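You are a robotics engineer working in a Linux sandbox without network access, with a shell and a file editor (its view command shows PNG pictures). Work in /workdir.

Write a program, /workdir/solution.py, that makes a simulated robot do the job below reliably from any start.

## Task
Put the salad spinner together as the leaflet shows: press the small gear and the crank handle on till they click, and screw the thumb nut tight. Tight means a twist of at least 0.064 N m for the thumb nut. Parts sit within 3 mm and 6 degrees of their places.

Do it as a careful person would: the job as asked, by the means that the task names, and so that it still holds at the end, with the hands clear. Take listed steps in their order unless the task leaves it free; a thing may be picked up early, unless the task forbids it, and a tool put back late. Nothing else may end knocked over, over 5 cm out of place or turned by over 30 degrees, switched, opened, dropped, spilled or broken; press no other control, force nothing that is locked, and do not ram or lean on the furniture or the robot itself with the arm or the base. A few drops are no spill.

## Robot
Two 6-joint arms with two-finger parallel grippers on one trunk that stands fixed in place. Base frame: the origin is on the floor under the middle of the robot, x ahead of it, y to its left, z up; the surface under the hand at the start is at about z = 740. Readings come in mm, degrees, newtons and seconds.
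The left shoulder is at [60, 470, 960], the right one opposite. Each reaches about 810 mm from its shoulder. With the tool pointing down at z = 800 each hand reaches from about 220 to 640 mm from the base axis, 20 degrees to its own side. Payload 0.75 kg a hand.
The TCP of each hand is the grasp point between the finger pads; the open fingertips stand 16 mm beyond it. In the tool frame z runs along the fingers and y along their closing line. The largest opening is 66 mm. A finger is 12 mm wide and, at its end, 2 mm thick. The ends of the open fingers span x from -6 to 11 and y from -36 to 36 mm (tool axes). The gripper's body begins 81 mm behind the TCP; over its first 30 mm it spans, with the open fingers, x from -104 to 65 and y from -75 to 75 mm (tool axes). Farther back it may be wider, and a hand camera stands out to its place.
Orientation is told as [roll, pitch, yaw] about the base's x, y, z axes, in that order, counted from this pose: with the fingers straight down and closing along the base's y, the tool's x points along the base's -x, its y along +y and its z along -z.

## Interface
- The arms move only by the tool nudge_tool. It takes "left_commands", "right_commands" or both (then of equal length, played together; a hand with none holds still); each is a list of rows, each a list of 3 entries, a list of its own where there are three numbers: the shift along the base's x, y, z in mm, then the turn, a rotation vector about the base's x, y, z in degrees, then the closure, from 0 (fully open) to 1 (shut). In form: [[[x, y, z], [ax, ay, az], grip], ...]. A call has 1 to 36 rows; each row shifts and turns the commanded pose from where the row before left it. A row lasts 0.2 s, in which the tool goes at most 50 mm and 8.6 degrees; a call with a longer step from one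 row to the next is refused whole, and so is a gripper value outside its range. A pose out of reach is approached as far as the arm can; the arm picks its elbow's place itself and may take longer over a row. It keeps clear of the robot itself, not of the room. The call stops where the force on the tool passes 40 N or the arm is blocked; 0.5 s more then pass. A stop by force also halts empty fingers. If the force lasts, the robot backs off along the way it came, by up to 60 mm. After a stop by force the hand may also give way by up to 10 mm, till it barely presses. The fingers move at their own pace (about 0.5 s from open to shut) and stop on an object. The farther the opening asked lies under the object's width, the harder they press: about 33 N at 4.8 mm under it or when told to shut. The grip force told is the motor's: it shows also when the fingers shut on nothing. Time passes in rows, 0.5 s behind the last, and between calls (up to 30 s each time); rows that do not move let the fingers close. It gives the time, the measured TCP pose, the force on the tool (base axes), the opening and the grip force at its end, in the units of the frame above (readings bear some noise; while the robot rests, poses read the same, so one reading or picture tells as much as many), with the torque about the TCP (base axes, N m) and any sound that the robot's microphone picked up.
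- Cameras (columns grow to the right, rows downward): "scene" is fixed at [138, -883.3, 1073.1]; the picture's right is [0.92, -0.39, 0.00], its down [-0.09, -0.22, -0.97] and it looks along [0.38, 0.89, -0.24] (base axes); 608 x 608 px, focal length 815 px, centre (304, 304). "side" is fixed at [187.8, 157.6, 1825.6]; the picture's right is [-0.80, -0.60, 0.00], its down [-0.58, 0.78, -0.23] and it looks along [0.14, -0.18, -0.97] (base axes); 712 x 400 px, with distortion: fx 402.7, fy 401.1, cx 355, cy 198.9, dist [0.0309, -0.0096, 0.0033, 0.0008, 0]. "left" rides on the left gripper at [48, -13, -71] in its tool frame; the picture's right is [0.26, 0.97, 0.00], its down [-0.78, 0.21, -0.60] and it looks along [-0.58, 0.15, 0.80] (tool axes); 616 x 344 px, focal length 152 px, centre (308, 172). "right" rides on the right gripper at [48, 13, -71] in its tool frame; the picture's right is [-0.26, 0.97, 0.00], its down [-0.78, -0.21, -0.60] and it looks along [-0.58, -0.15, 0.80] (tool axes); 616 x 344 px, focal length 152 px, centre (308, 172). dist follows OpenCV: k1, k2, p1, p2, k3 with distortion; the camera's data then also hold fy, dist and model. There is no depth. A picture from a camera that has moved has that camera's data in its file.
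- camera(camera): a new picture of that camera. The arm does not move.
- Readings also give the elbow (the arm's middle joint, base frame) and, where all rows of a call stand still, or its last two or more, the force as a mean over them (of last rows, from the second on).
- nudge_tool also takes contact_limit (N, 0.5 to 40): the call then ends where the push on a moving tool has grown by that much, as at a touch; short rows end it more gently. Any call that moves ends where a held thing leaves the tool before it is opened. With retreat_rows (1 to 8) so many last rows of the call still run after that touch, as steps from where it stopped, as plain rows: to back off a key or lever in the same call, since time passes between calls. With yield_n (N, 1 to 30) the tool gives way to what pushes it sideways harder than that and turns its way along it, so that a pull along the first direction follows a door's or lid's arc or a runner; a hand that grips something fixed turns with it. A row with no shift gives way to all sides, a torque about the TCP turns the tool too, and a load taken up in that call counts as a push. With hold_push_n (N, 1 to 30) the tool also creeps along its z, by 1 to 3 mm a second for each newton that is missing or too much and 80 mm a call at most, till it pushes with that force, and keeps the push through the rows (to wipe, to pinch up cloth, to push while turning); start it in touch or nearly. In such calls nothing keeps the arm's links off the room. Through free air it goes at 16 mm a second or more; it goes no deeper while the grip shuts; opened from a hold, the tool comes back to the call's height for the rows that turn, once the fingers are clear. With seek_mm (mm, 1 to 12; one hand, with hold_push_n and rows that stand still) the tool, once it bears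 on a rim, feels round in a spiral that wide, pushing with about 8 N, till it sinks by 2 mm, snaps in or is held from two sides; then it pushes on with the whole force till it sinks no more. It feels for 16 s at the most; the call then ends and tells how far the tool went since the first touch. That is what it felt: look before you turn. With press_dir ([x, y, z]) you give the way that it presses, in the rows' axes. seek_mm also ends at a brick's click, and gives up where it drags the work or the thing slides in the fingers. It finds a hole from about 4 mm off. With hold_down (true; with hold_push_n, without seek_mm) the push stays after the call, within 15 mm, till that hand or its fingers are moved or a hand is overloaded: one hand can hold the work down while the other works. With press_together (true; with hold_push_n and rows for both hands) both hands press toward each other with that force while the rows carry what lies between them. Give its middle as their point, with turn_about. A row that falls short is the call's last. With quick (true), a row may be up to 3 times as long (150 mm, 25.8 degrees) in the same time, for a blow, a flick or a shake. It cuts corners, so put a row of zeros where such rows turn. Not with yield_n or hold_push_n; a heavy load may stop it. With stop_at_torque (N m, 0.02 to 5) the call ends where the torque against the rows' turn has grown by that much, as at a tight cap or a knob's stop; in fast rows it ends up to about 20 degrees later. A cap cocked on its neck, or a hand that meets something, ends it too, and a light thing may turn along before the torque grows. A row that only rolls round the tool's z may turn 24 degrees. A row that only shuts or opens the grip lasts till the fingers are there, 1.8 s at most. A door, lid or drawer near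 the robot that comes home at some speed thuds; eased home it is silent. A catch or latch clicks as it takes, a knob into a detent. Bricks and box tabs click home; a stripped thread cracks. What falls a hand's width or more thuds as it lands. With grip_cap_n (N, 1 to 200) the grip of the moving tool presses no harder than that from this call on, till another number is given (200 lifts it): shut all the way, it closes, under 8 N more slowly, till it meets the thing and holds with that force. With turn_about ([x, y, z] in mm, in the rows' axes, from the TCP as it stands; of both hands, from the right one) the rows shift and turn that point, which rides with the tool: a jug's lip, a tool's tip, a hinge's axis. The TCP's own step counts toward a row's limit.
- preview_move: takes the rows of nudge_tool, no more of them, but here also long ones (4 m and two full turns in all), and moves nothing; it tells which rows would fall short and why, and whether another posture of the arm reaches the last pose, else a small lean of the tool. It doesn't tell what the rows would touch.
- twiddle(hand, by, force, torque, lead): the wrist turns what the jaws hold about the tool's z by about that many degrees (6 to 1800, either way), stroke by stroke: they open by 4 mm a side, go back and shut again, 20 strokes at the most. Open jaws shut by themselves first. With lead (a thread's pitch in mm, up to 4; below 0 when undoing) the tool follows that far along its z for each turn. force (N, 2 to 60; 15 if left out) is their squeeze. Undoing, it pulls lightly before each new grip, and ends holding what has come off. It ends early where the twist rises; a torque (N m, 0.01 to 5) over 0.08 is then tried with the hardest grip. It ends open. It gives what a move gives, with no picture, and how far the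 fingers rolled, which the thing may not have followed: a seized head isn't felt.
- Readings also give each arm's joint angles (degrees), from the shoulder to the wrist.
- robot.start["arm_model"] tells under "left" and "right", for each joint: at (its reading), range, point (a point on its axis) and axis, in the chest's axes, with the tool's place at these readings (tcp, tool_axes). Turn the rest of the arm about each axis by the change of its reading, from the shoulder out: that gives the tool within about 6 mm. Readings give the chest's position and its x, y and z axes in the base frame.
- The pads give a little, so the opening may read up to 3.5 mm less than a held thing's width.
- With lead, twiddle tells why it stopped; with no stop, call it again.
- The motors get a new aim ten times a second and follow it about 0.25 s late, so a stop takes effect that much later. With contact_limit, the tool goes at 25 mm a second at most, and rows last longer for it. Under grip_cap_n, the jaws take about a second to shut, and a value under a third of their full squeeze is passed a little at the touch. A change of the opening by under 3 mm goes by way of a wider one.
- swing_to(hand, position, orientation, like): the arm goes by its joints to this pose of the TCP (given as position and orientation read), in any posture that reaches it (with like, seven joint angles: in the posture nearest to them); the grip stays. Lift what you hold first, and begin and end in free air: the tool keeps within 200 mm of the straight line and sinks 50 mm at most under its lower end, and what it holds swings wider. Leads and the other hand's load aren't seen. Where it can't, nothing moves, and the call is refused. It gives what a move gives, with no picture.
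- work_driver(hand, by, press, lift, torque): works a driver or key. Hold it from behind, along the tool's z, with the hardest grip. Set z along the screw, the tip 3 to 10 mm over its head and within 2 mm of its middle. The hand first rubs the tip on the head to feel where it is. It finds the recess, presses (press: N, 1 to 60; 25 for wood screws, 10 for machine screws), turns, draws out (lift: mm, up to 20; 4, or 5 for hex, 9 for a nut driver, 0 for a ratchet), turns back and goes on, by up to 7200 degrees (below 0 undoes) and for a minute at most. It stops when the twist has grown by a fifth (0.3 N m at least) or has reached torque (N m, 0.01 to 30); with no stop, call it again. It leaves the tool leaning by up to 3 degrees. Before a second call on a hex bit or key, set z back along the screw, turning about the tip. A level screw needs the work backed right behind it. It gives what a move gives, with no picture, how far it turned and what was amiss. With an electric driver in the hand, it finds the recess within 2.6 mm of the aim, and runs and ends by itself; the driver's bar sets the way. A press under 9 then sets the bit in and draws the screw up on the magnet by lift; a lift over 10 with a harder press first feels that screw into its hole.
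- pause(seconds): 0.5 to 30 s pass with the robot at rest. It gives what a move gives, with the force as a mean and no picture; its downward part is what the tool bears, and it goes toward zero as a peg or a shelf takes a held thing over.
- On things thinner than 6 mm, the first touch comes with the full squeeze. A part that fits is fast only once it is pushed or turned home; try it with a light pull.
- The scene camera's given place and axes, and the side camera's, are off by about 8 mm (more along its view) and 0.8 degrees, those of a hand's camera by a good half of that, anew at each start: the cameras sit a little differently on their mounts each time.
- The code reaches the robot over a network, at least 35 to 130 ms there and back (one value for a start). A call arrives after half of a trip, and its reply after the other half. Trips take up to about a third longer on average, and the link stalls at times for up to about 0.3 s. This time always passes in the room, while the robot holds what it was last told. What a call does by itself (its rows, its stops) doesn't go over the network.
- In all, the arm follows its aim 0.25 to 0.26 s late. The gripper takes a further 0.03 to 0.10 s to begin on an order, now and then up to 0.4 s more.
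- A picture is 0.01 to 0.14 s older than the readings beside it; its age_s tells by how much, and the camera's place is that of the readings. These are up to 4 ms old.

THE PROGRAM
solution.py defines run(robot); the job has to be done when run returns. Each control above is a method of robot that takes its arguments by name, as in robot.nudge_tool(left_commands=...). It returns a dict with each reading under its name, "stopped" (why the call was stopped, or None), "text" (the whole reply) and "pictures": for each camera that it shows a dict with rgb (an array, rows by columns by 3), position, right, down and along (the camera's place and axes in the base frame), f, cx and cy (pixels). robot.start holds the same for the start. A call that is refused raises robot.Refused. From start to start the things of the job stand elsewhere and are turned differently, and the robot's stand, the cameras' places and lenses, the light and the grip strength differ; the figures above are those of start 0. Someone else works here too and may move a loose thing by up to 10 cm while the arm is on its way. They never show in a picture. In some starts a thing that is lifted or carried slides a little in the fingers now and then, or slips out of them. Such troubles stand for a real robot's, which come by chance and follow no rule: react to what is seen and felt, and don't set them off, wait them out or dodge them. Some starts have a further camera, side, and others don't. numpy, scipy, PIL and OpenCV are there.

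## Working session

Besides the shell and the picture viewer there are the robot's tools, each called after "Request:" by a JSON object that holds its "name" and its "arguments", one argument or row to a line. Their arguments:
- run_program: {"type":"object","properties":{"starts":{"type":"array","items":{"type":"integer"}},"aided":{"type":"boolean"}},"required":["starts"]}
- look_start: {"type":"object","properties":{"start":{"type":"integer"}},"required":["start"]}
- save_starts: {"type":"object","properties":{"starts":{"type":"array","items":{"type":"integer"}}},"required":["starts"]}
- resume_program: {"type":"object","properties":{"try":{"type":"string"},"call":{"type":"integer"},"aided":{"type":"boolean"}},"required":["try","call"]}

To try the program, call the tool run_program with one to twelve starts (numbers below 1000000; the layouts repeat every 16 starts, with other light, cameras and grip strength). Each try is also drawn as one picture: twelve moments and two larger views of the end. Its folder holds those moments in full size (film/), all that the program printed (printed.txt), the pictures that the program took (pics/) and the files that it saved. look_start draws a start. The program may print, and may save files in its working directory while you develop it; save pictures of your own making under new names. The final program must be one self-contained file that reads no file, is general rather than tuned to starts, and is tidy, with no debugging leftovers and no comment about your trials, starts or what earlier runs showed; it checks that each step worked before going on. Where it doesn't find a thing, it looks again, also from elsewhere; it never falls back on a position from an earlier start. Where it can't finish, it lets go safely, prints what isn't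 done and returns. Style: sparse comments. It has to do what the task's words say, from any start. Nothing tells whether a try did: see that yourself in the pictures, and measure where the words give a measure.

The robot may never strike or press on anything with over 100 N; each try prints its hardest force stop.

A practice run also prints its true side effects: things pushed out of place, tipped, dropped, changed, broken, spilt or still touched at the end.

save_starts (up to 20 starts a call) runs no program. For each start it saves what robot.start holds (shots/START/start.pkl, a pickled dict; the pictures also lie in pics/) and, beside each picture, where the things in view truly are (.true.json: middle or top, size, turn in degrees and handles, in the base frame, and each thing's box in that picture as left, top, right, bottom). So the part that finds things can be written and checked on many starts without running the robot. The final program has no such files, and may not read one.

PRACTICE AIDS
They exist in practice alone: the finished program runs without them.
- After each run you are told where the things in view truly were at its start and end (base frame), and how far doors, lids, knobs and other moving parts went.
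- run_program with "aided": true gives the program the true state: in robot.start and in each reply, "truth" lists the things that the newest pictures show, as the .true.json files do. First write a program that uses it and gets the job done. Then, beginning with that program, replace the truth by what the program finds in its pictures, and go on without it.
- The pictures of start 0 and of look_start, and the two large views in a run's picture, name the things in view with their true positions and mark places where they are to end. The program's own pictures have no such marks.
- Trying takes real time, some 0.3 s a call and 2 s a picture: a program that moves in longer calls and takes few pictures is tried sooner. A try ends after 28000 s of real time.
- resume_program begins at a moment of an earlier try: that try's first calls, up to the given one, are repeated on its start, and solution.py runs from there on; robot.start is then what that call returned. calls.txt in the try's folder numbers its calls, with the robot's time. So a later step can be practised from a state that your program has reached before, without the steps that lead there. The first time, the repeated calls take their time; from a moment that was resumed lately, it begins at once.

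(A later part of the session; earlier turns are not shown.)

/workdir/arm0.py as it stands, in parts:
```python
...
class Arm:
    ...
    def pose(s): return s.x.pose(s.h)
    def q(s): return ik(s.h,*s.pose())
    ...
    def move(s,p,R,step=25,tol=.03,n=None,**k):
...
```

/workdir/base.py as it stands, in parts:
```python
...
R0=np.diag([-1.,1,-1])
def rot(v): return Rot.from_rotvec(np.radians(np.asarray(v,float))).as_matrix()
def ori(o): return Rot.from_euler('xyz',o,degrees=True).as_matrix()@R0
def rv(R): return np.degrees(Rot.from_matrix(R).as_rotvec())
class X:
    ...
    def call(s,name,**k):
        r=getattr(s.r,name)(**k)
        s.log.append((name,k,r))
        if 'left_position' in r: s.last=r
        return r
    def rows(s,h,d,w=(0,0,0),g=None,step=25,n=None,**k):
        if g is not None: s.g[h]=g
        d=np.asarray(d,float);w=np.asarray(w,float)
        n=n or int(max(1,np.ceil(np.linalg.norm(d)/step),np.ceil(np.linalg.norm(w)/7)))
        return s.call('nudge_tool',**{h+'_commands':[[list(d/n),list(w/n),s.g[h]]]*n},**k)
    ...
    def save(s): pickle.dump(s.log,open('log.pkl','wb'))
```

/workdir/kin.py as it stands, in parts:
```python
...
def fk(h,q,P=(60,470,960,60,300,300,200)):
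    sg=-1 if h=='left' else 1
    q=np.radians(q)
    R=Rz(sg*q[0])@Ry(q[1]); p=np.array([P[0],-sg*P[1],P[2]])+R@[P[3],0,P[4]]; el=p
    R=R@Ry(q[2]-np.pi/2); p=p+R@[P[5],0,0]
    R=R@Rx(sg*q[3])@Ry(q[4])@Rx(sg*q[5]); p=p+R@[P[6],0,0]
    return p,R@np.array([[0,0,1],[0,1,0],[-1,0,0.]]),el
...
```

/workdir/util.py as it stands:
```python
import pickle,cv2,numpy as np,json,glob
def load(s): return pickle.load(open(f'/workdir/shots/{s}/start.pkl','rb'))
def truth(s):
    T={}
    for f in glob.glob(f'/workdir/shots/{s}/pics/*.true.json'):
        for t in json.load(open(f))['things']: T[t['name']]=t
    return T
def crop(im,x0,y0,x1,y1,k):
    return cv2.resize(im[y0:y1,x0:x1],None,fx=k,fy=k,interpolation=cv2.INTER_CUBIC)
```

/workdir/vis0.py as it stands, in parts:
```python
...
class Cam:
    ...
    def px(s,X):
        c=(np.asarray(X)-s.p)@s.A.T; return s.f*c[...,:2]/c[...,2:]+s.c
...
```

View /workdir/v/a.png

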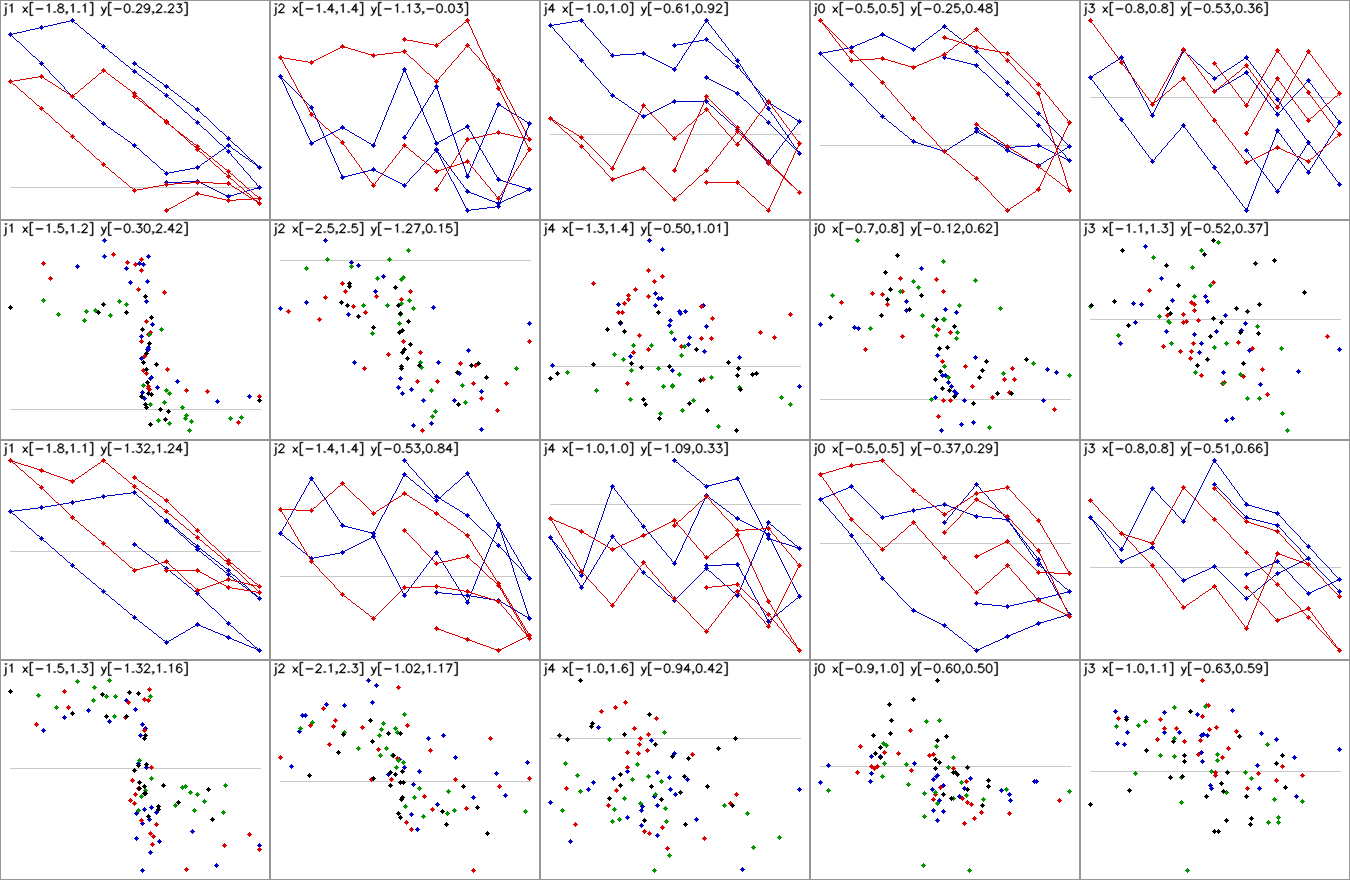

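```bash
cd /workdir; python3 - <<'E'
from kin import *
np.set_printoptions(precision=2,suppress=True,linewidth=200)
o=pickle.load(open(f'runs/006_start5/out.pkl','rb'))
for k in (1,2,4):
  b=168+24*k
  print(k)
  for i in range(b+4,b+20):
    print(o[i][0]-o[b][0],o[i][1]-o[b][1],fk('right',o[i][0])[0]-fk('right',o[b][0])[0],fk('right',o[i][1])[0]-fk('right',o[b][1])[0])
E
```

```text
1
[0.  0.  0.7 0.  0.  0. ] [-0.01 -0.28  1.02 -0.07 -0.07  0.14] [-4.76 -1.98 -2.42] [-5.9 -2.7 -1.7]
[0.   0.   0.35 0.   0.   0.  ] [ 0.01 -0.31  1.02 -0.13 -0.13  0.1 ] [-2.38 -0.99 -1.22] [-5.6 -2.6 -1.5]
[0. 0. 0. 0. 0. 0.] [ 0.02 -0.32  0.83 -0.32  0.01  0.25] [0. 0. 0.] [-4.6 -2.6 -0.8]
[ 0.    0.   -0.35  0.    0.    0.  ] [ 0.02 -0.34  0.62 -0.22 -0.12  0.08] [2.37 0.99 1.23] [-2.8 -1.6  0. ]
[ 0.   0.  -0.7  0.   0.   0. ] [-0.   -0.37  0.13 -0.17 -0.04 -0.08] [4.73 1.97 2.48] [ 0.4 -0.3  1.9]
[ 0.    0.   -1.05  0.    0.    0.  ] [-0.04 -0.39 -0.01  0.04 -0.05 -0.27] [7.09 2.95 3.74] [1.3 0.4 2.5]
[ 0.   0.  -1.4  0.   0.   0. ] [-0.01 -0.37 -0.55  0.04 -0.07 -0.33] [9.44 3.93 5.02] [4.9 2.1 4.3]
[ 0.    0.   -1.75  0.    0.    0.  ] [-0.03 -0.37 -0.89 -0.24 -0.19  0.45] [11.78  4.91  6.32] [7.9 2.5 5.5]
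[ 0.   0.  -1.4  0.   0.   0. ] [-0.03 -0.35 -0.92 -0.22 -0.4   0.44] [9.44 3.93 5.02] [8.7 2.9 5.5]
[ 0.    0.   -1.05  0.    0.    0.  ] [-0.01 -0.4  -0.81 -0.28 -0.56  0.6 ] [7.09 2.95 3.74] [8.6 2.8 5.4]
[ 0.   0.  -0.7  0.   0.   0. ] [ 0.04 -0.4  -0.63 -0.24 -0.41  0.22] [4.73 1.97 2.48] [6.8 2.5 4.8]
[ 0.    0.   -0.35  0.    0.    0.  ] [ 0.04 -0.44 -0.06 -0.1  -0.45  0.02] [2.37 0.99 1.23] [3.  1.3 3. ]
[0. 0. 0. 0. 0. 0.] [-0.01 -0.42  0.31  0.04 -0.33 -0.24] [0. 0. 0.] [0.1 0.1 1.6]
[0.   0.   0.35 0.   0.   0.  ] [-0.03 -0.5   0.62  0.02 -0.35 -0.25] [-2.38 -0.99 -1.22] [-1.7 -0.9  1. ]
[0.  0.  0.7 0.  0.  0. ] [-0.04 -0.53  0.9  -0.01 -0.36 -0.23] [-4.76 -1.98 -2.42] [-3.4 -1.7  0.3]
[0.   0.   1.05 0.   0.   0.  ] [-0.02 -0.52  0.98  0.06 -0.37  0.14] [-7.15 -2.98 -3.6 ] [-4.1 -1.7 -0.1]
2
[0.  0.  0.  0.  0.5 0. ] [-0.03 -0.   -0.08  0.03  0.39  0.04] [-1.61 -0.68  0.03] [-0.7 -0.4  0.3]
[0.   0.   0.   0.   0.25 0.  ] [ 0.02  0.02 -0.31 -0.1   0.64  0.19] [-0.8  -0.34  0.01] [-0.  -0.1  1. ]
[0. 0. 0. 0. 0. 0.] [ 0.01 -0.03 -0.28 -0.05  0.22  0.15] [0. 0. 0.] [1.3 0.5 1.2]
[ 0.    0.    0.    0.   -0.25  0.  ] [ 0.01 -0.04 -0.31 -0.05  0.25  0.15] [ 0.8   0.34 -0.01] [1.4 0.5 1.3]
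[ 0.   0.   0.   0.  -0.5  0. ] [-0.02 -0.01 -0.33  0.05 -0.11  0.05] [ 1.61  0.68 -0.01] [2.6 1.1 1.2]
[ 0.    0.    0.    0.   -0.75  0.  ] [ 0.01  0.01 -0.31  0.02 -0.46  0.1 ] [ 2.41  1.01 -0.01] [3.5 1.6 1. ]
[ 0.  0.  0.  0. -1.  0.] [ 0.03 -0.02 -0.25 -0.04 -0.58  0.16] [ 3.22  1.35 -0.01] [3.6 1.6 1. ]
[ 0.    0.    0.    0.   -1.25  0.  ] [ 0.01 -0.04 -0.3  -0.02 -0.74  0.12] [ 4.02  1.69 -0.  ] [4.5 1.9 1.3]
[ 0.  0.  0.  0. -1.  0.] [-0.02 -0.06 -0.26  0.06 -0.88  0.03] [ 3.22  1.35 -0.01] [4.8 2.  1.3]
[ 0.    0.    0.    0.   -0.75  0.  ] [-0.04 -0.06 -0.25  0.06 -0.89  0.02] [ 2.41  1.01 -0.01] [4.8 1.9 1.3]
[ 0.   0.   0.   0.  -0.5  0. ] [-0.02 -0.1  -0.26  0.07 -0.32 -0.07] [ 1.61  0.68 -0.01] [3.  1.3 1.5]
[ 0.    0.    0.    0.   -0.25  0.  ] [-0.04 -0.12 -0.22  0.07 -0.34 -0.09] [ 0.8   0.34 -0.01] [2.9 1.1 1.5]
[0. 0. 0. 0. 0. 0.] [-0.05 -0.15 -0.19  0.07 -0.33 -0.1 ] [0. 0. 0.] [2.8 1.  1.6]
[0.   0.   0.   0.   0.25 0.  ] [ 0.01 -0.09 -0.26  0.08  0.22 -0.05] [-0.8  -0.34  0.01] [1.2 0.8 1.5]
[0.  0.  0.  0.  0.5 0. ] [ 0.01 -0.11 -0.23  0.08  0.21 -0.15] [-1.61 -0.68  0.03] [1.1 0.7 1.5]
[0.   0.   0.   0.   0.75 0.  ] [ 0.02 -0.17 -0.17 -0.12  0.91  0.11] [-2.41 -1.01  0.05] [-1.3 -0.7  1.7]
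4
[0.  0.  0.  0.4 0.  0. ] [ 0.1   0.01  0.06  0.22 -0.24  0.24] [-0.37  0.89  0.  ] [-0.1  1.2 -0.3]
[0.  0.  0.  0.2 0.  0. ] [ 0.1   0.    0.08  0.22 -0.25  0.25] [-0.18  0.44  0.  ] [-0.2  1.2 -0.3]
[ 0.  0.  0. -0.  0.  0.] [ 0.1   0.    0.08  0.22 -0.25  0.25] [0. 0. 0.] [-0.2  1.2 -0.3]
[ 0.   0.   0.  -0.2  0.   0. ] [ 0.1  -0.02  0.11  0.22 -0.27  0.24] [ 0.19 -0.44  0.  ] [-0.3  1.1 -0.3]
[ 0.   0.   0.  -0.4  0.   0. ] [ 0.04 -0.02  0.09  0.22 -0.24 -0.22] [ 0.37 -0.88  0.  ] [-0.1  0.8 -0.2]
[ 0.   0.   0.  -0.6  0.   0. ] [-0.03 -0.02  0.09 -0.33 -0.09  0.01] [ 0.56 -1.32  0.01] [ 0.1 -1.  -0.2]
[ 0.   0.   0.  -0.8  0.   0. ] [ 0.    0.01  0.05 -0.47 -0.03 -0.15] [ 0.75 -1.76  0.01] [ 0.2 -1.1 -0.2]
[ 0.  0.  0. -1.  0.  0.] [-0.05 -0.03  0.08 -0.47 -0.03 -0.21] [ 0.94 -2.2   0.02] [ 0.2 -1.5 -0.1]
[ 0.   0.   0.  -0.8  0.   0. ] [-0.07 -0.03  0.09 -0.47 -0.04 -0.23] [ 0.75 -1.76  0.01] [ 0.2 -1.6 -0.1]
[ 0.   0.   0.  -0.6  0.   0. ] [-0.07 -0.05  0.09 -0.47 -0.02 -0.23] [ 0.56 -1.32  0.01] [ 0.2 -1.6  0. ]
[ 0.   0.   0.  -0.4  0.   0. ] [-0.05 -0.09  0.16 -0.52 -0.15 -0.16] [ 0.37 -0.88  0.  ] [ 0.2 -1.6 -0. ]
[ 0.   0.   0.  -0.2  0.   0. ] [-0.05  0.    0.02 -0.19 -0.08 -0.11] [ 0.19 -0.44  0.  ] [ 0.4 -0.7 -0.1]
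[ 0.  0.  0. -0.  0.  0.] [-0.02 -0.04  0.09 -0.25 -0.2  -0.03] [0. 0. 0.] [ 0.4 -0.6 -0.1]
[0.  0.  0.  0.2 0.  0. ] [-0.11 -0.02  0.07  0.41 -0.16 -0.31] [-0.18  0.44  0.  ] [-0.   0.3 -0.1]
[0.  0.  0.  0.4 0.  0. ] [-0.16 -0.04  0.1   0.54 -0.21 -0.36] [-0.37  0.89  0.  ] [-0.   0.3 -0.1]
[0.  0.  0.  0.6 0.  0. ] [-0.16 -0.04  0.1   0.54 -0.21 -0.36] [-0.55  1.33  0.  ] [-0.   0.3 -0.1]
```

```bash
cd /workdir; cat > e5.py <<'E'
def run(robot):
    x=X(robot); a=Arm(x,'right')
    a.move([420,-470,850],R0)
    out={}
    def seq(name,rows,n):
        o=[]
        for i in range(n):
            x.call('nudge_tool',right_commands=rows); o.append(np.r_[x.last['right_position'],x.last['right_orientation'],a.q()])
        out[name]=np.array(o)
    x.rows('right',[0,0,0],[0,0,4]); seq('yaw',[[[0,0,0],[0,0,.1],0]],16)
    seq('yaw+kick',[[[0,0,0],[0,0,-1],0],[[0,0,0],[0,0,1.1],0]],16)
    x.rows('right',[0,10,0]); seq('y',[[[0,.2,0],[0,0,0],0]],20)
    seq('y+kick',[[[0,-1.5,0],[0,0,0],0],[[0,1.7,0],[0,0,0],0]],16)
    x.rows('right',[20,0,0]); seq('x',[[[.2,0,0],[0,0,0],0]],20)
    x.rows('right',[0,0,0],[0,5,0]); seq('pitch',[[[0,0,0],[0,.1,0],0]],20)
    pickle.dump(out,open('out.pkl','wb'))
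E
cat base.py kin_.py arm0.py e5.py > solution.py
```

```text
(no output)
```

Request:
{"name": "run_program", "arguments": {
  "starts": [0],
  "aided": true
}}

```text
start 0: the program ran to its end; ended at 97 s after 113 calls; force stops 0; side effects: none; picture: runs/007_start0/film.png
truly, at the start (base frame, mm): spinner bowl middle [516.0, -26.0, 783.0], turned 6.0 degrees; spinner basket middle [367.0, 336.0, 776.0], turned -89.0 degrees; drive disc middle [521.0, 232.0, 766.0], turned -89.0 degrees; spinner lid middle [497.0, -257.0, 771.0], turned -91.0 degrees; crank wheel middle [304.0, -365.0, 762.0], turned 93.0 degrees; small gear middle [381.0, 18.0, 747.0], turned -8.0 degrees; thumb nut middle [266.0, 21.0, 747.0], turned -18.0 degrees; crank handle middle [389.0, -103.0, 755.0], turned -173.0 degrees; black parts tray middle [434.0, -301.0, 746.0], turned -91.0 degrees; grey parts tray middle [443.0, 286.0, 746.0], turned -89.0 degrees
truly, at the end (base frame, mm): spinner bowl middle [516.0, -26.0, 783.0], turned 6.0 degrees; spinner basket middle [367.0, 336.0, 776.0], turned -89.0 degrees; drive disc middle [521.0, 232.0, 766.0], turned -89.0 degrees; spinner lid middle [497.0, -257.0, 771.0], turned -91.0 degrees; crank wheel middle [304.0, -365.0, 762.0], turned 93.0 degrees; small gear middle [381.0, 18.0, 747.0], turned -8.0 degrees; thumb nut middle [266.0, 21.0, 747.0], turned -18.0 degrees; crank handle middle [389.0, -103.0, 755.0], turned -173.0 degrees; black parts tray middle [434.0, -301.0, 746.0], turned -91.0 degrees; green napkin middle [447.0, -636.0, 758.0]; grey parts tray middle [443.0, 286.0, 746.0], turned -89.0 degrees; blue checked towel middle [727.0, -643.0, 756.0]
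```

```bash
cd /workdir; python3 - <<'E'
from kin import *
np.set_printoptions(precision=2,suppress=True,linewidth=200)
o=pickle.load(open(f'runs/007_start0/out.pkl','rb'))
for k,c in (('yaw',[5]),('yaw+kick',[5]),('y',[1,5]),('y+kick',[1,5]),('x',[0,2,4]),('pitch',[0,2,3,4,5])):
    for j in c: print(k,j,o[k][:,j]-o[k][0,j])
E
```

```text
yaw 5 [0.  0.  0.  0.5 0.5 0.5 0.5 0.5 0.6 0.6 0.6 0.6 0.6 1.7 1.7 1.7]
yaw+kick 5 [0.  0.3 0.2 0.5 0.5 0.8 0.5 0.4 0.8 0.8 1.  1.1 1.  1.2 1.4 1.3]
y 1 [0.  0.  0.  0.5 0.5 0.5 0.6 1.3 1.3 1.3 1.8 1.9 1.9 2.  2.  2.1 2.1 2.1 3.7 3.7]
y 5 [ 0.   0.   0.  -0.1 -0.1 -0.1 -0.1 -0.1 -0.1 -0.1 -0.1 -0.1 -0.1 -0.1 -0.1 -0.1 -0.1 -0.1 -0.1 -0.1]
y+kick 1 [0.  0.  0.1 0.1 0.2 0.7 0.8 1.2 1.4 1.5 2.  2.  2.  3.2 3.2 3.2]
y+kick 5 [ 0.   0.  -0.1 -0.1 -0.1 -0.1 -0.1 -0.1 -0.1 -0.1 -0.1 -0.1 -0.1 -0.1 -0.1 -0.1]
x 0 [0.  0.1 0.6 0.7 0.9 1.7 1.8 2.  2.1 2.2 2.1 2.2 2.6 2.5 2.6 2.8 2.9 3.  3.4 4.1]
x 2 [0.  0.  0.1 0.2 0.2 0.2 0.2 0.3 0.3 0.4 0.4 0.4 0.6 0.1 0.1 0.2 0.2 0.3 0.3 0.5]
x 4 [0.  0.  0.1 0.  0.  0.1 0.1 0.  0.  0.  0.  0.  0.1 0.1 0.1 0.1 0.1 0.1 0.1 0. ]
pitch 0 [ 0.   0.1  0.2 -0.3 -0.2  0.   0.1  0.6  0.7  0.7  0.8  0.1  0.7  0.8  0.9  0.3  0.4  0.4  0.5 -0.1]
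pitch 2 [ 0.   0.1  0.1  0.2  0.3  0.3  0.5  0.8  0.8  0.8  0.8  0.9 -0.1  0.   0.   0.6  0.6  0.3  0.3  0.8]
pitch 3 [0.  0.  0.  0.1 0.1 0.1 0.  0.1 0.1 0.1 0.1 0.1 0.2 0.2 0.2 0.1 0.1 0.2 0.2 0.1]
pitch 4 [0.  0.  0.  0.2 0.2 0.1 0.5 0.6 0.6 0.6 0.6 0.9 1.  1.  1.  1.3 1.3 1.3 1.3 1.6]
pitch 5 [0.  0.  0.1 0.  0.  0.  0.1 0.1 0.1 0.1 0.1 0.2 0.2 0.2 0.2 0.3 0.3 0.2 0.2 0.3]
```

```bash
cd /workdir; sed -i 's/^DB=.*/DB=np.array([.17,.7,.27,.15,.12,.1])/' arm0.py; cat >> arm0.py <<'E'
    def fine(s,p,R,tol=.6,n=6):
        for i in range(n):
            p0,Ra=s.pose(); e=p-p0
            if np.hypot(*e[:2])<tol and abs(e[2])<1.2: break
            s.move(p,Ra if np.linalg.norm(rv(R@Ra.T))<1 else R,tol=.04)
        return i
    def grip(s,g,**k):
        s.g=g; return s.x.call('nudge_tool',**{s.h+'_commands':[[[0,0,0],[0,0,0],g]]*2},**k)
E
cat > e6.py <<'E'
def run(robot):
    x=X(robot); a=Arm(x,'right'); l=Arm(x,'left')
    T={t['name'].split()[1]:np.array(t['centre']) for t in robot.start['truth']}
    l.move([300,330,1000],R0)
    def show(a,name,xy,z,yaw,P,ax):
        R=rot([0,0,yaw])@R0; p=np.r_[xy,z]
        a.move(p+[0,0,110],R); a.move(p+[0,0,45],R); print(a.fine(p+[0,0,40],R)); x.call('camera',camera=a.h)
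        a.move(p,R,step=10); print(a.fine(p,R)); x.call('camera',camera=a.h)
        a.grip(1); x.show(a.h,name); x.call('camera',camera=a.h)
        a.move(p+[0,0,130],R); x.call('camera',camera=a.h)
        a.move(P,R)
        ax=np.array(ax)
        a.move(P,rot(ax*14)@R); x.call('camera',camera='scene')
        a.move(P,rot(ax*60)@R); x.call('camera',camera='scene');x.show(a.h,name)
        a.move(P,R); a.move(p+[0,0,130],R); a.move(p+[0,0,10],R); a.fine(p+[0,0,1],R); a.grip(0); a.move(p+[0,0,120],R)
    ax=[-.92,.39,0]; P=np.array([290,-560,1000.])
    show(a,'handle',T['handle'][:2],770,0,P,ax)
    show(a,'gear',T['gear'][:2],759,60,P,ax)
    show(a,'nut',T['nut'][:2],759,60,P,ax)
    show(a,'wheel',T['wheel'][:2]+[0,-10],772,90,P,ax)
    show(a,'lid',T['lid'][:2]+[0,-5],770,90,P+[30,50,0],ax)
    a.move([400,-450,1000],R0)
    P=np.array([330,40,960.]); ax=[-.98,.2,0]
    show(l,'basket',T['basket'][:2],778,0,P,ax)
    show(l,'disc',T['disc'][:2],775,0,P,ax)
    x.save()
E
cat base.py kin_.py arm0.py e6.py > solution.py
```

```text
(no output)
```

Request:
{"name": "run_program", "arguments": {
  "starts": [0],
  "aided": true
}}

```text
start 0: the program ran to its end; ended at 256 s after 207 calls; force stops 2, the hardest at 40 N; side effects: none; picture: runs/008_start0/film.png
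truly, at the start (base frame, mm): spinner bowl middle [516.0, -26.0, 783.0], turned 6.0 degrees; spinner basket middle [367.0, 336.0, 776.0], turned -89.0 degrees; drive disc middle [521.0, 232.0, 766.0], turned -89.0 degrees; spinner lid middle [497.0, -257.0, 771.0], turned -91.0 degrees; crank wheel middle [304.0, -365.0, 762.0], turned 93.0 degrees; small gear middle [381.0, 18.0, 747.0], turned -8.0 degrees; thumb nut middle [266.0, 21.0, 747.0], turned -18.0 degrees; crank handle middle [389.0, -103.0, 755.0], turned -173.0 degrees; black parts tray middle [434.0, -301.0, 746.0], turned -91.0 degrees; grey parts tray middle [443.0, 286.0, 746.0], turned -89.0 degrees
truly, at the end (base frame, mm): spinner bowl middle [529.0, -27.0, 783.0], turned -2.0 degrees; spinner basket middle [368.0, 336.0, 776.0], turned -90.0 degrees; drive disc middle [520.0, 236.0, 766.0], turned -97.0 degrees; spinner lid middle [498.0, -255.0, 771.0], turned -92.0 degrees; crank wheel middle [304.0, -364.0, 762.0], turned 89.0 degrees; small gear middle [415.0, -22.0, 747.0], turned -16.0 degrees; thumb nut middle [268.0, 19.0, 747.0], turned -16.0 degrees; crank handle middle [389.0, -105.0, 755.0], turned -172.0 degrees; grey parts tray middle [443.0, 286.0, 746.0], turned -89.0 degrees; black parts tray middle [430.0, -300.0, 746.0], turned -92.0 degrees; spinner leaflet middle [800.0, 90.0, 873.0], turned -91.0 degrees; green napkin middle [447.0, -636.0, 758.0]
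1
3
handle 11.9 [389.3, -103.2, 770.3] [0.0, 0.4, 0.1] F [3.0, 4.2, 0.0] w 21.9 33.0 None []
handle 21.9 [290.1, -560.5, 1000.0] [-58.0, 19.8, -10.3] F [0.5, -0.2, 1.5] w 21.9 33.6 None []
5
5
gear 54.6 [401.9, 8.2, 768.8] [-0.3, -1.9, 58.3] F [4.7, 7.3, 17.6] w 0.2 25.1 None []
gear 65.2 [290.0, -559.9, 999.7] [-11.5, 59.5, 54.1] F [0.0, -0.7, 0.6] w 0.2 26.1 None []
1
2
nut 88.0 [266.7, 21.9, 759.7] [0.2, -0.1, 60.1] F [1.8, 4.3, -1.0] w 25.6 32.5 None []
nut 98.7 [290.9, -558.8, 1000.5] [-11.6, 59.1, 54.4] F [0.3, -0.5, 1.5] w 25.6 33.5 None []
3
5
wheel 127.8 [302.4, -376.1, 770.3] [0.5, 0.1, 89.8] F [0.5, 0.2, 4.9] w 20.4 33.1 None []
wheel 135.7 [291.9, -560.9, 1002.8] [33.6, 52.9, 108.2] F [-0.5, -0.9, 1.5] w 20.3 33.1 None []
1
4
lid 157.7 [496.1, -262.4, 769.1] [0.2, 0.2, 89.7] F [5.3, 3.3, 0.5] w 27.1 32.7 None []
lid 166.2 [318.0, -509.0, 999.4] [34.3, 52.8, 107.9] F [-5.2, -2.3, -1.9] w 25.8 32.4 None []
4
5
basket 197.3 [367.0, 335.0, 778.0] [0.2, 0.2, -0.2] F [-1.1, 0.6, 2.5] w 23.6 33.2 None []
basket 205.9 [329.4, 39.6, 962.9] [-60.1, 9.7, -5.2] F [-0.2, -0.7, 1.4] w 23.5 33.4 None []
5
2
disc 235.7 [520.7, 232.1, 773.0] [0.1, -0.3, -0.5] F [5.2, -2.5, 3.1] w 10.5 33.1 None []
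disc 244.1 [329.2, 38.8, 962.0] [-59.8, 10.0, -5.2] F [1.1, -0.6, 2.3] w 10.8 33.2 None []
```

```bash
cd /workdir; python3 - <<'E'
from util import *
from vis0 import *
L=pickle.load(open('runs/008_start0/log.pkl','rb'))
ims=[]
for i,(n,k,r) in enumerate(L):
    if n=='camera' and k['camera']=='scene':
        cam=Cam(r['pictures']['scene']); q=[a for a in L[:i] if a[0]=='nudge_tool'][-1]; h=[c for c in q[1] if 'comm' in c][0].split('_')[0]
        p=np.array(q[2][h+'_position'])+ori(q[2][h+'_orientation'])[:,2]*18; u=cam.px(p).astype(int); d=np.linalg.norm(p-cam.p)
        ims.append((i,r['pictures']['scene']['rgb'][...,::-1],u,d))
def cr(j,mm):
    i,im,u,d=ims[j]; r=mm*815/d; k=220/r
    o=cv2.warpAffine(im,np.array([[k,0,220-k*u[0]],[0,k,170-k*u[1]]]),(440,340),flags=cv2.INTER_CUBIC)
    return (255*(o/255)**.65).astype(np.uint8)
cv2.imwrite('v/a.png',np.vstack([np.hstack([cr(0,35),cr(4,35),cr(6,70)]),np.hstack([cr(1,35),cr(5,35),cr(7,70)]),np.hstack([cr(8,110),cr(10,100),cr(12,100)]),np.hstack([cr(9,110),cr(11,100),cr(13,100)])]))
E
```

```text
(no output)
```

View /workdir/v/a.png

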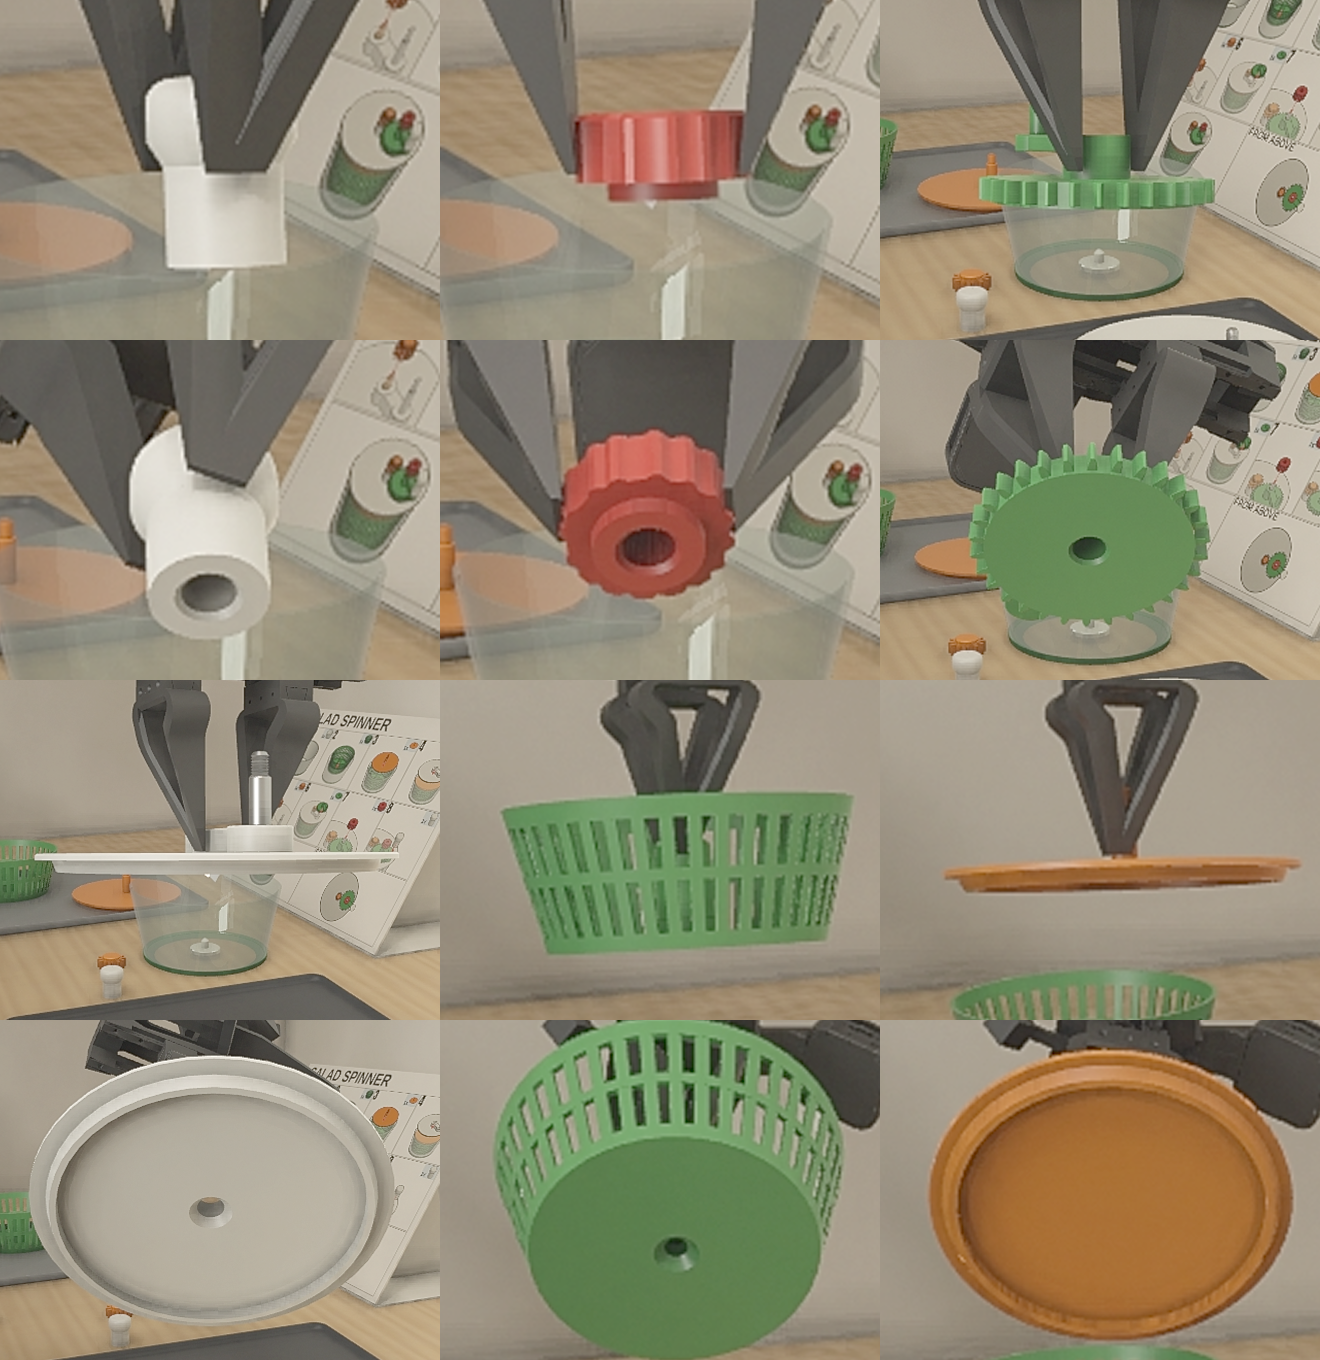

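```bash
cd /workdir; python3 - <<'E'
from util import *
from vis0 import *
L=pickle.load(open('runs/008_start0/log.pkl','rb'))
C=[(i,r['pictures'][k['camera']]) for i,(n,k,r) in enumerate(L) if n=='camera' and k['camera']!='scene']
print([i for i,p in C])
for i,(n,k,r) in enumerate(L[:50]):
    if n=='nudge_tool' and i>24: print(i,r['right_position'],r['right_orientation'],r['right_ft_force'],(r['stopped'] or '')[:60])
def cr(j,k=2.2):
    o=crop(C[j][1]['rgb'][...,::-1],208,80,408,240,k)
    return (255*(o/255)**.8).astype(np.uint8)
def full(j): return crop(C[j][1]['rgb'][...,::-1],108,0,508,320,1.1)
cv2.imwrite('v/a.png',np.vstack([np.hstack([cr(1),cr(3),full(5)]),np.hstack([cr(9),cr(11),cr(15)]),np.hstack([full(19),full(23),full(27)])]))
E
```

```text
[4, 9, 11, 13, 37, 45, 47, 49, 65, 69, 71, 73, 90, 98, 100, 102, 118, 124, 126, 128, 149, 157, 159, 161, 186, 190, 192, 194]
25 [389.1, -103.6, 770.6] [0.2, 0.0, 0.0] [0.2, 0.9, -2.2] 
26 [388.5, -102.7, 770.7] [0.2, 0.0, 0.1] [0.3, 1.1, -0.5] 
27 [388.1, -102.8, 770.9] [0.1, 0.1, 0.1] [1.8, 0.1, -1.3] 
28 [390.6, -100.9, 886.0] [-0.3, 0.2, -0.3] [1.0, 0.9, -4.0] 
29 [380.3, 16.2, 868.3] [1.5, 0.3, 60.2] [-8.1, -11.7, -1.0] 
30 [380.0, 18.6, 806.4] [0.1, 0.2, 60.1] [1.6, 1.7, 1.5] 
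31 [379.7, 19.7, 800.6] [0.0, 0.1, 60.2] [-0.4, -0.2, 5.5] 
32 [378.2, 20.7, 797.4] [0.1, -0.1, 60.3] [7.2, 14.3, 1.3] 
33 [377.6, 19.9, 797.1] [0.1, 0.0, 60.7] [5.0, 11.3, -1.1] 
34 [379.6, 18.4, 797.8] [0.1, 0.0, 61.1] [5.2, 13.3, -0.8] 
35 [381.9, 16.3, 799.5] [0.1, 0.1, 60.4] [-2.3, 0.3, 2.9] 
36 [382.6, 17.0, 800.2] [0.1, 0.1, 59.7] [-9.4, -11.3, 0.4] 
38 [372.0, 34.1, 784.4] [-0.3, -2.7, 59.9] [-5.6, 3.8, 19.7] 
39 [372.5, 32.0, 770.1] [0.9, -1.5, 62.3] [-12.4, -5.1, 25.2] 
40 [375.7, 30.5, 769.8] [0.2, -1.6, 61.5] [-3.0, -4.4, 1.9] stopped in row 1 (right hand): the force on the tool passed 
41 [375.5, 28.5, 769.5] [-0.2, -1.8, 61.7] [5.6, 13.6, 7.0] 
42 [377.4, 24.5, 769.5] [0.2, -0.9, 60.6] [-6.3, -6.4, 11.7] 
43 [377.8, 24.3, 769.4] [0.1, -0.8, 60.3] [-6.6, -3.0, 20.2] 
44 [377.9, 24.2, 769.4] [0.1, -1.5, 60.3] [-1.2, 8.3, 18.6] 
46 [401.9, 8.2, 768.8] [-0.3, -1.9, 58.3] [4.7, 7.3, 17.6] 
48 [371.8, 9.6, 847.2] [0.5, 4.4, 60.0] [-5.0, -7.4, -1.2] 
```

View /workdir/v/a.png

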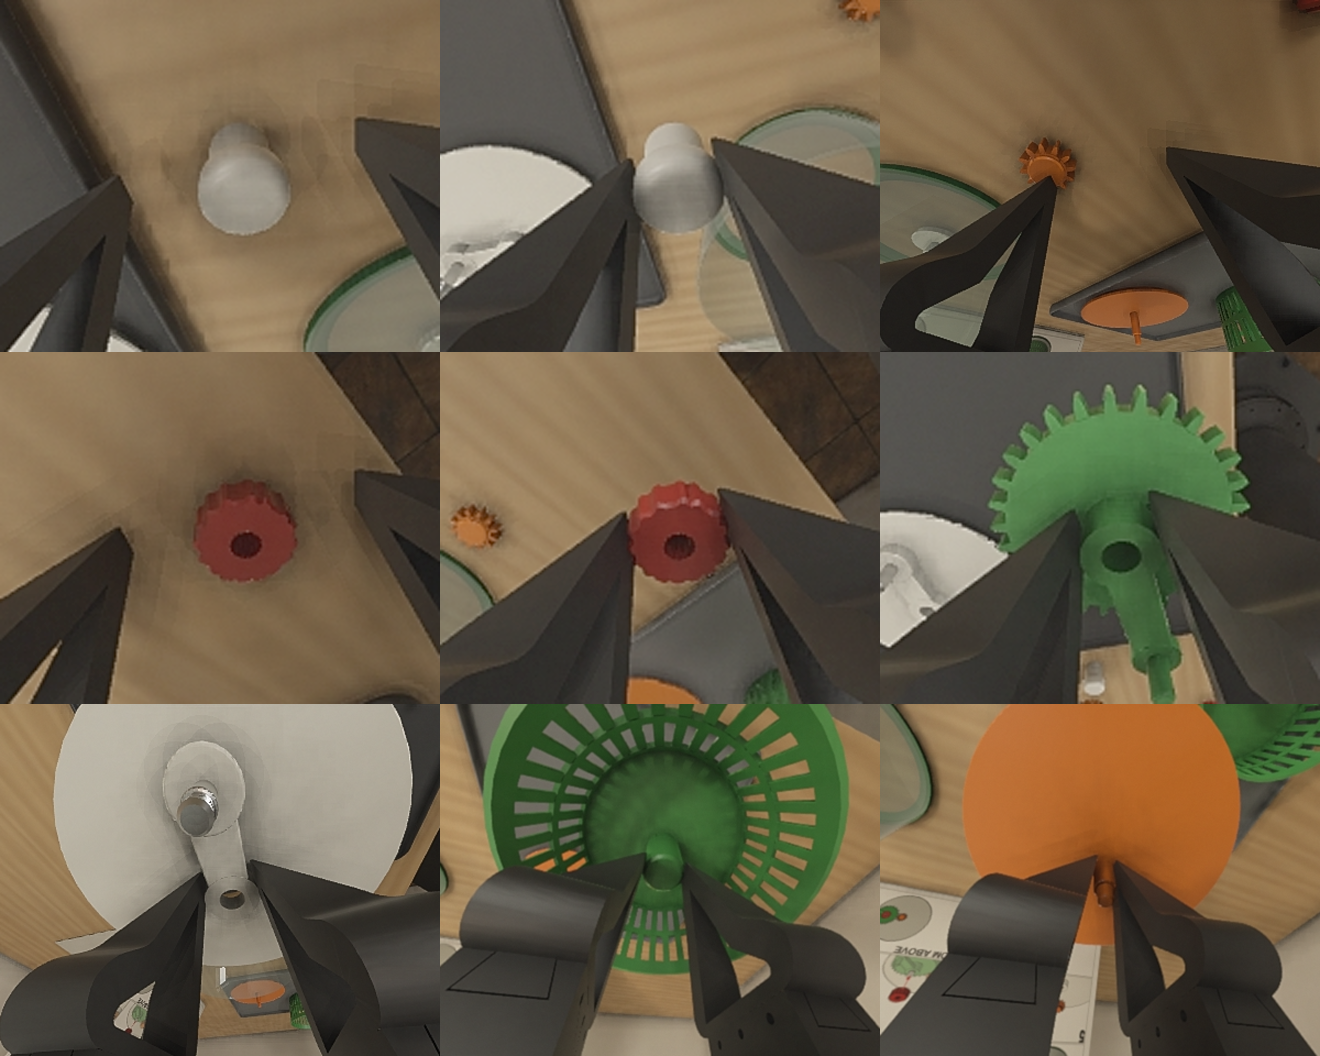

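```bash
cd /workdir
python3 - <<'E'
from util import *
np.set_printoptions(precision=2,suppress=True,linewidth=200)
import collections
S=collections.defaultdict(list)
for s in range(16):
    d=load(s)
    for c,p in d['pictures'].items():
        im=p['rgb'].astype(float)+2; T={t['name']:t for t in json.load(open(f'shots/{s}/pics/000_{c}.true.json'))['things']}
        a=np.log(im[...,0]/im[...,1]); b=np.log(im[...,1]/im[...,2]); g=im[...,1]
        w=(a>.12)&(a<.42)&(b>.25)&(b<.8)&(g>60)
        S['wood',c].append([np.median(a[w]),np.median(b[w]),np.median(g[w])])
        for n,sc in (('drive disc',a+b),('small gear',a+b),('thumb nut',a-b),('crank wheel',-a),('spinner basket',-a),('spinner lid',im[...,2]),('crank handle',im[...,2])):
            if n not in T: continue
            x0,y0,x1,y1=T[n]['box']; sl=np.s_[max(y0,0):y1,max(x0,0):x1]
            if sc[sl].size<30: continue
            m=sc[sl]>=np.percentile(sc[sl],65)
            S[n,c].append([np.median(a[sl][m]),np.median(b[sl][m]),np.median(g[sl][m])])
for k in sorted(S):
    if k[1]=='side': continue
    v=np.array(S[k]); print(k,len(v),'a',np.percentile(v[:,0],[0,15,50,85,100]),'b',np.percentile(v[:,1],[0,15,50,85,100]),'g',np.percentile(v[:,2],[0,50,100]).round())
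E
```

```text
Traceback (most recent call last):
  File "<stdin>", line 14, in <module>
KeyError: 'box'
```

```bash
cd /workdir; python3 - <<'E'
from util import *
np.set_printoptions(precision=2,suppress=True,linewidth=200)
import collections
S=collections.defaultdict(list)
for s in range(16):
    d=load(s)
    for c,p in d['pictures'].items():
        im=p['rgb'].astype(float)+2; T={t['name']:t for t in json.load(open(f'shots/{s}/pics/000_{c}.true.json'))['things']}
        a=np.log(im[...,0]/im[...,1]); b=np.log(im[...,1]/im[...,2]); g=im[...,1]
        w=(a>.12)&(a<.42)&(b>.25)&(b<.8)&(g>60)
        S['wood',c[0]=='s'].append([np.median(a[w]),np.median(b[w]),np.median(g[w])])
        for n,sc in (('drive disc',a+b),('small gear',a+b),('thumb nut',a-b),('crank wheel',-a),('spinner basket',-a),('spinner lid',im[...,2]),('crank handle',im[...,2])):
            if n not in T or 'box' not in T[n] or c=='side': continue
            x0,y0,x1,y1=T[n]['box']; sl=np.s_[max(y0,0):y1,max(x0,0):x1]
            if sc[sl].size<30: continue
            m=sc[sl]>=np.percentile(sc[sl],75)
            S[n,c[0]=='s'].append([np.median(a[sl][m]),np.median(b[sl][m]),np.median(g[sl][m])])
for k in sorted(S):
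    v=np.array(S[k]); print(k,len(v),'a',np.percentile(v[:,0],[0,15,50,85,100]),'b',np.percentile(v[:,1],[0,15,50,85,100]),'g',np.percentile(v[:,2],[0,50,100]).round())
ims=[cv2.resize(load(s)['pictures'][c]['rgb'][...,::-1],None,fx=.72,fy=.72,interpolation=cv2.INTER_AREA) for s,c in ((1,'right'),(2,'right'),(3,'right'),(4,'left'),(6,'right'),(7,'left'),(9,'right'),(11,'left'),(12,'right'),(13,'right'),(14,'left'),(15,'right'))]
cv2.imwrite('v/a.png',np.vstack([np.hstack(ims[i:i+3]) for i in range(0,12,3)]))
E
```

```text
('crank handle', False) 23 a [0.   0.   0.03 0.05 0.08] b [0.02 0.04 0.06 0.1  0.14] g [133. 193. 257.]
('crank handle', True) 16 a [0.   0.01 0.04 0.05 0.05] b [0.04 0.05 0.07 0.09 0.12] g [157. 191. 214.]
('crank wheel', False) 29 a [-0.61 -0.49 -0.45 -0.39 -0.36] b [0.46 0.53 0.56 0.62 0.72] g [ 71. 120. 157.]
('crank wheel', True) 16 a [-0.65 -0.63 -0.59 -0.55 -0.53] b [0.62 0.65 0.68 0.7  0.74] g [ 82.  98. 124.]
('drive disc', False) 30 a [0.46 0.51 0.58 0.6  0.62] b [0.67 0.78 0.86 0.94 0.96] g [ 79.  96. 132.]
('drive disc', True) 16 a [0.25 0.46 0.5  0.53 0.54] b [0.24 0.49 0.6  0.67 0.79] g [ 85. 104. 120.]
('small gear', False) 26 a [0.47 0.53 0.56 0.6  0.65] b [0.6  0.67 0.74 0.9  1.05] g [ 62.  81. 126.]
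('small gear', True) 16 a [0.62 0.66 0.68 0.71 0.76] b [0.86 0.96 1.04 1.13 1.34] g [42. 50. 76.]
('spinner basket', False) 26 a [-0.72 -0.59 -0.56 -0.5  -0.19] b [0.42 0.59 0.67 0.72 0.77] g [ 51.  76. 119.]
('spinner basket', True) 16 a [-0.58 -0.53 -0.51 -0.43 -0.38] b [0.56 0.59 0.63 0.67 0.69] g [ 72.  86. 103.]
('spinner lid', False) 30 a [-0.08 -0.    0.03  0.05  0.07] b [-0.    0.03  0.07  0.09  0.11] g [ 48. 200. 257.]
('spinner lid', True) 16 a [0.   0.01 0.03 0.04 0.05] b [0.03 0.04 0.07 0.09 0.11] g [167. 198. 209.]
('thumb nut', False) 25 a [0.63 0.79 0.88 0.96 1.03] b [0.09 0.11 0.15 0.18 0.21] g [ 26.  62. 100.]
('thumb nut', True) 16 a [0.98 1.   1.03 1.13 1.17] b [0.14 0.16 0.19 0.21 0.26] g [27. 36. 66.]
('wood', False) 32 a [0.12 0.18 0.22 0.24 0.26] b [0.27 0.32 0.35 0.38 0.41] g [ 94. 118. 163.]
('wood', True) 32 a [0.17 0.18 0.21 0.24 0.26] b [0.3  0.32 0.36 0.38 0.41] g [ 92. 123. 150.]
```

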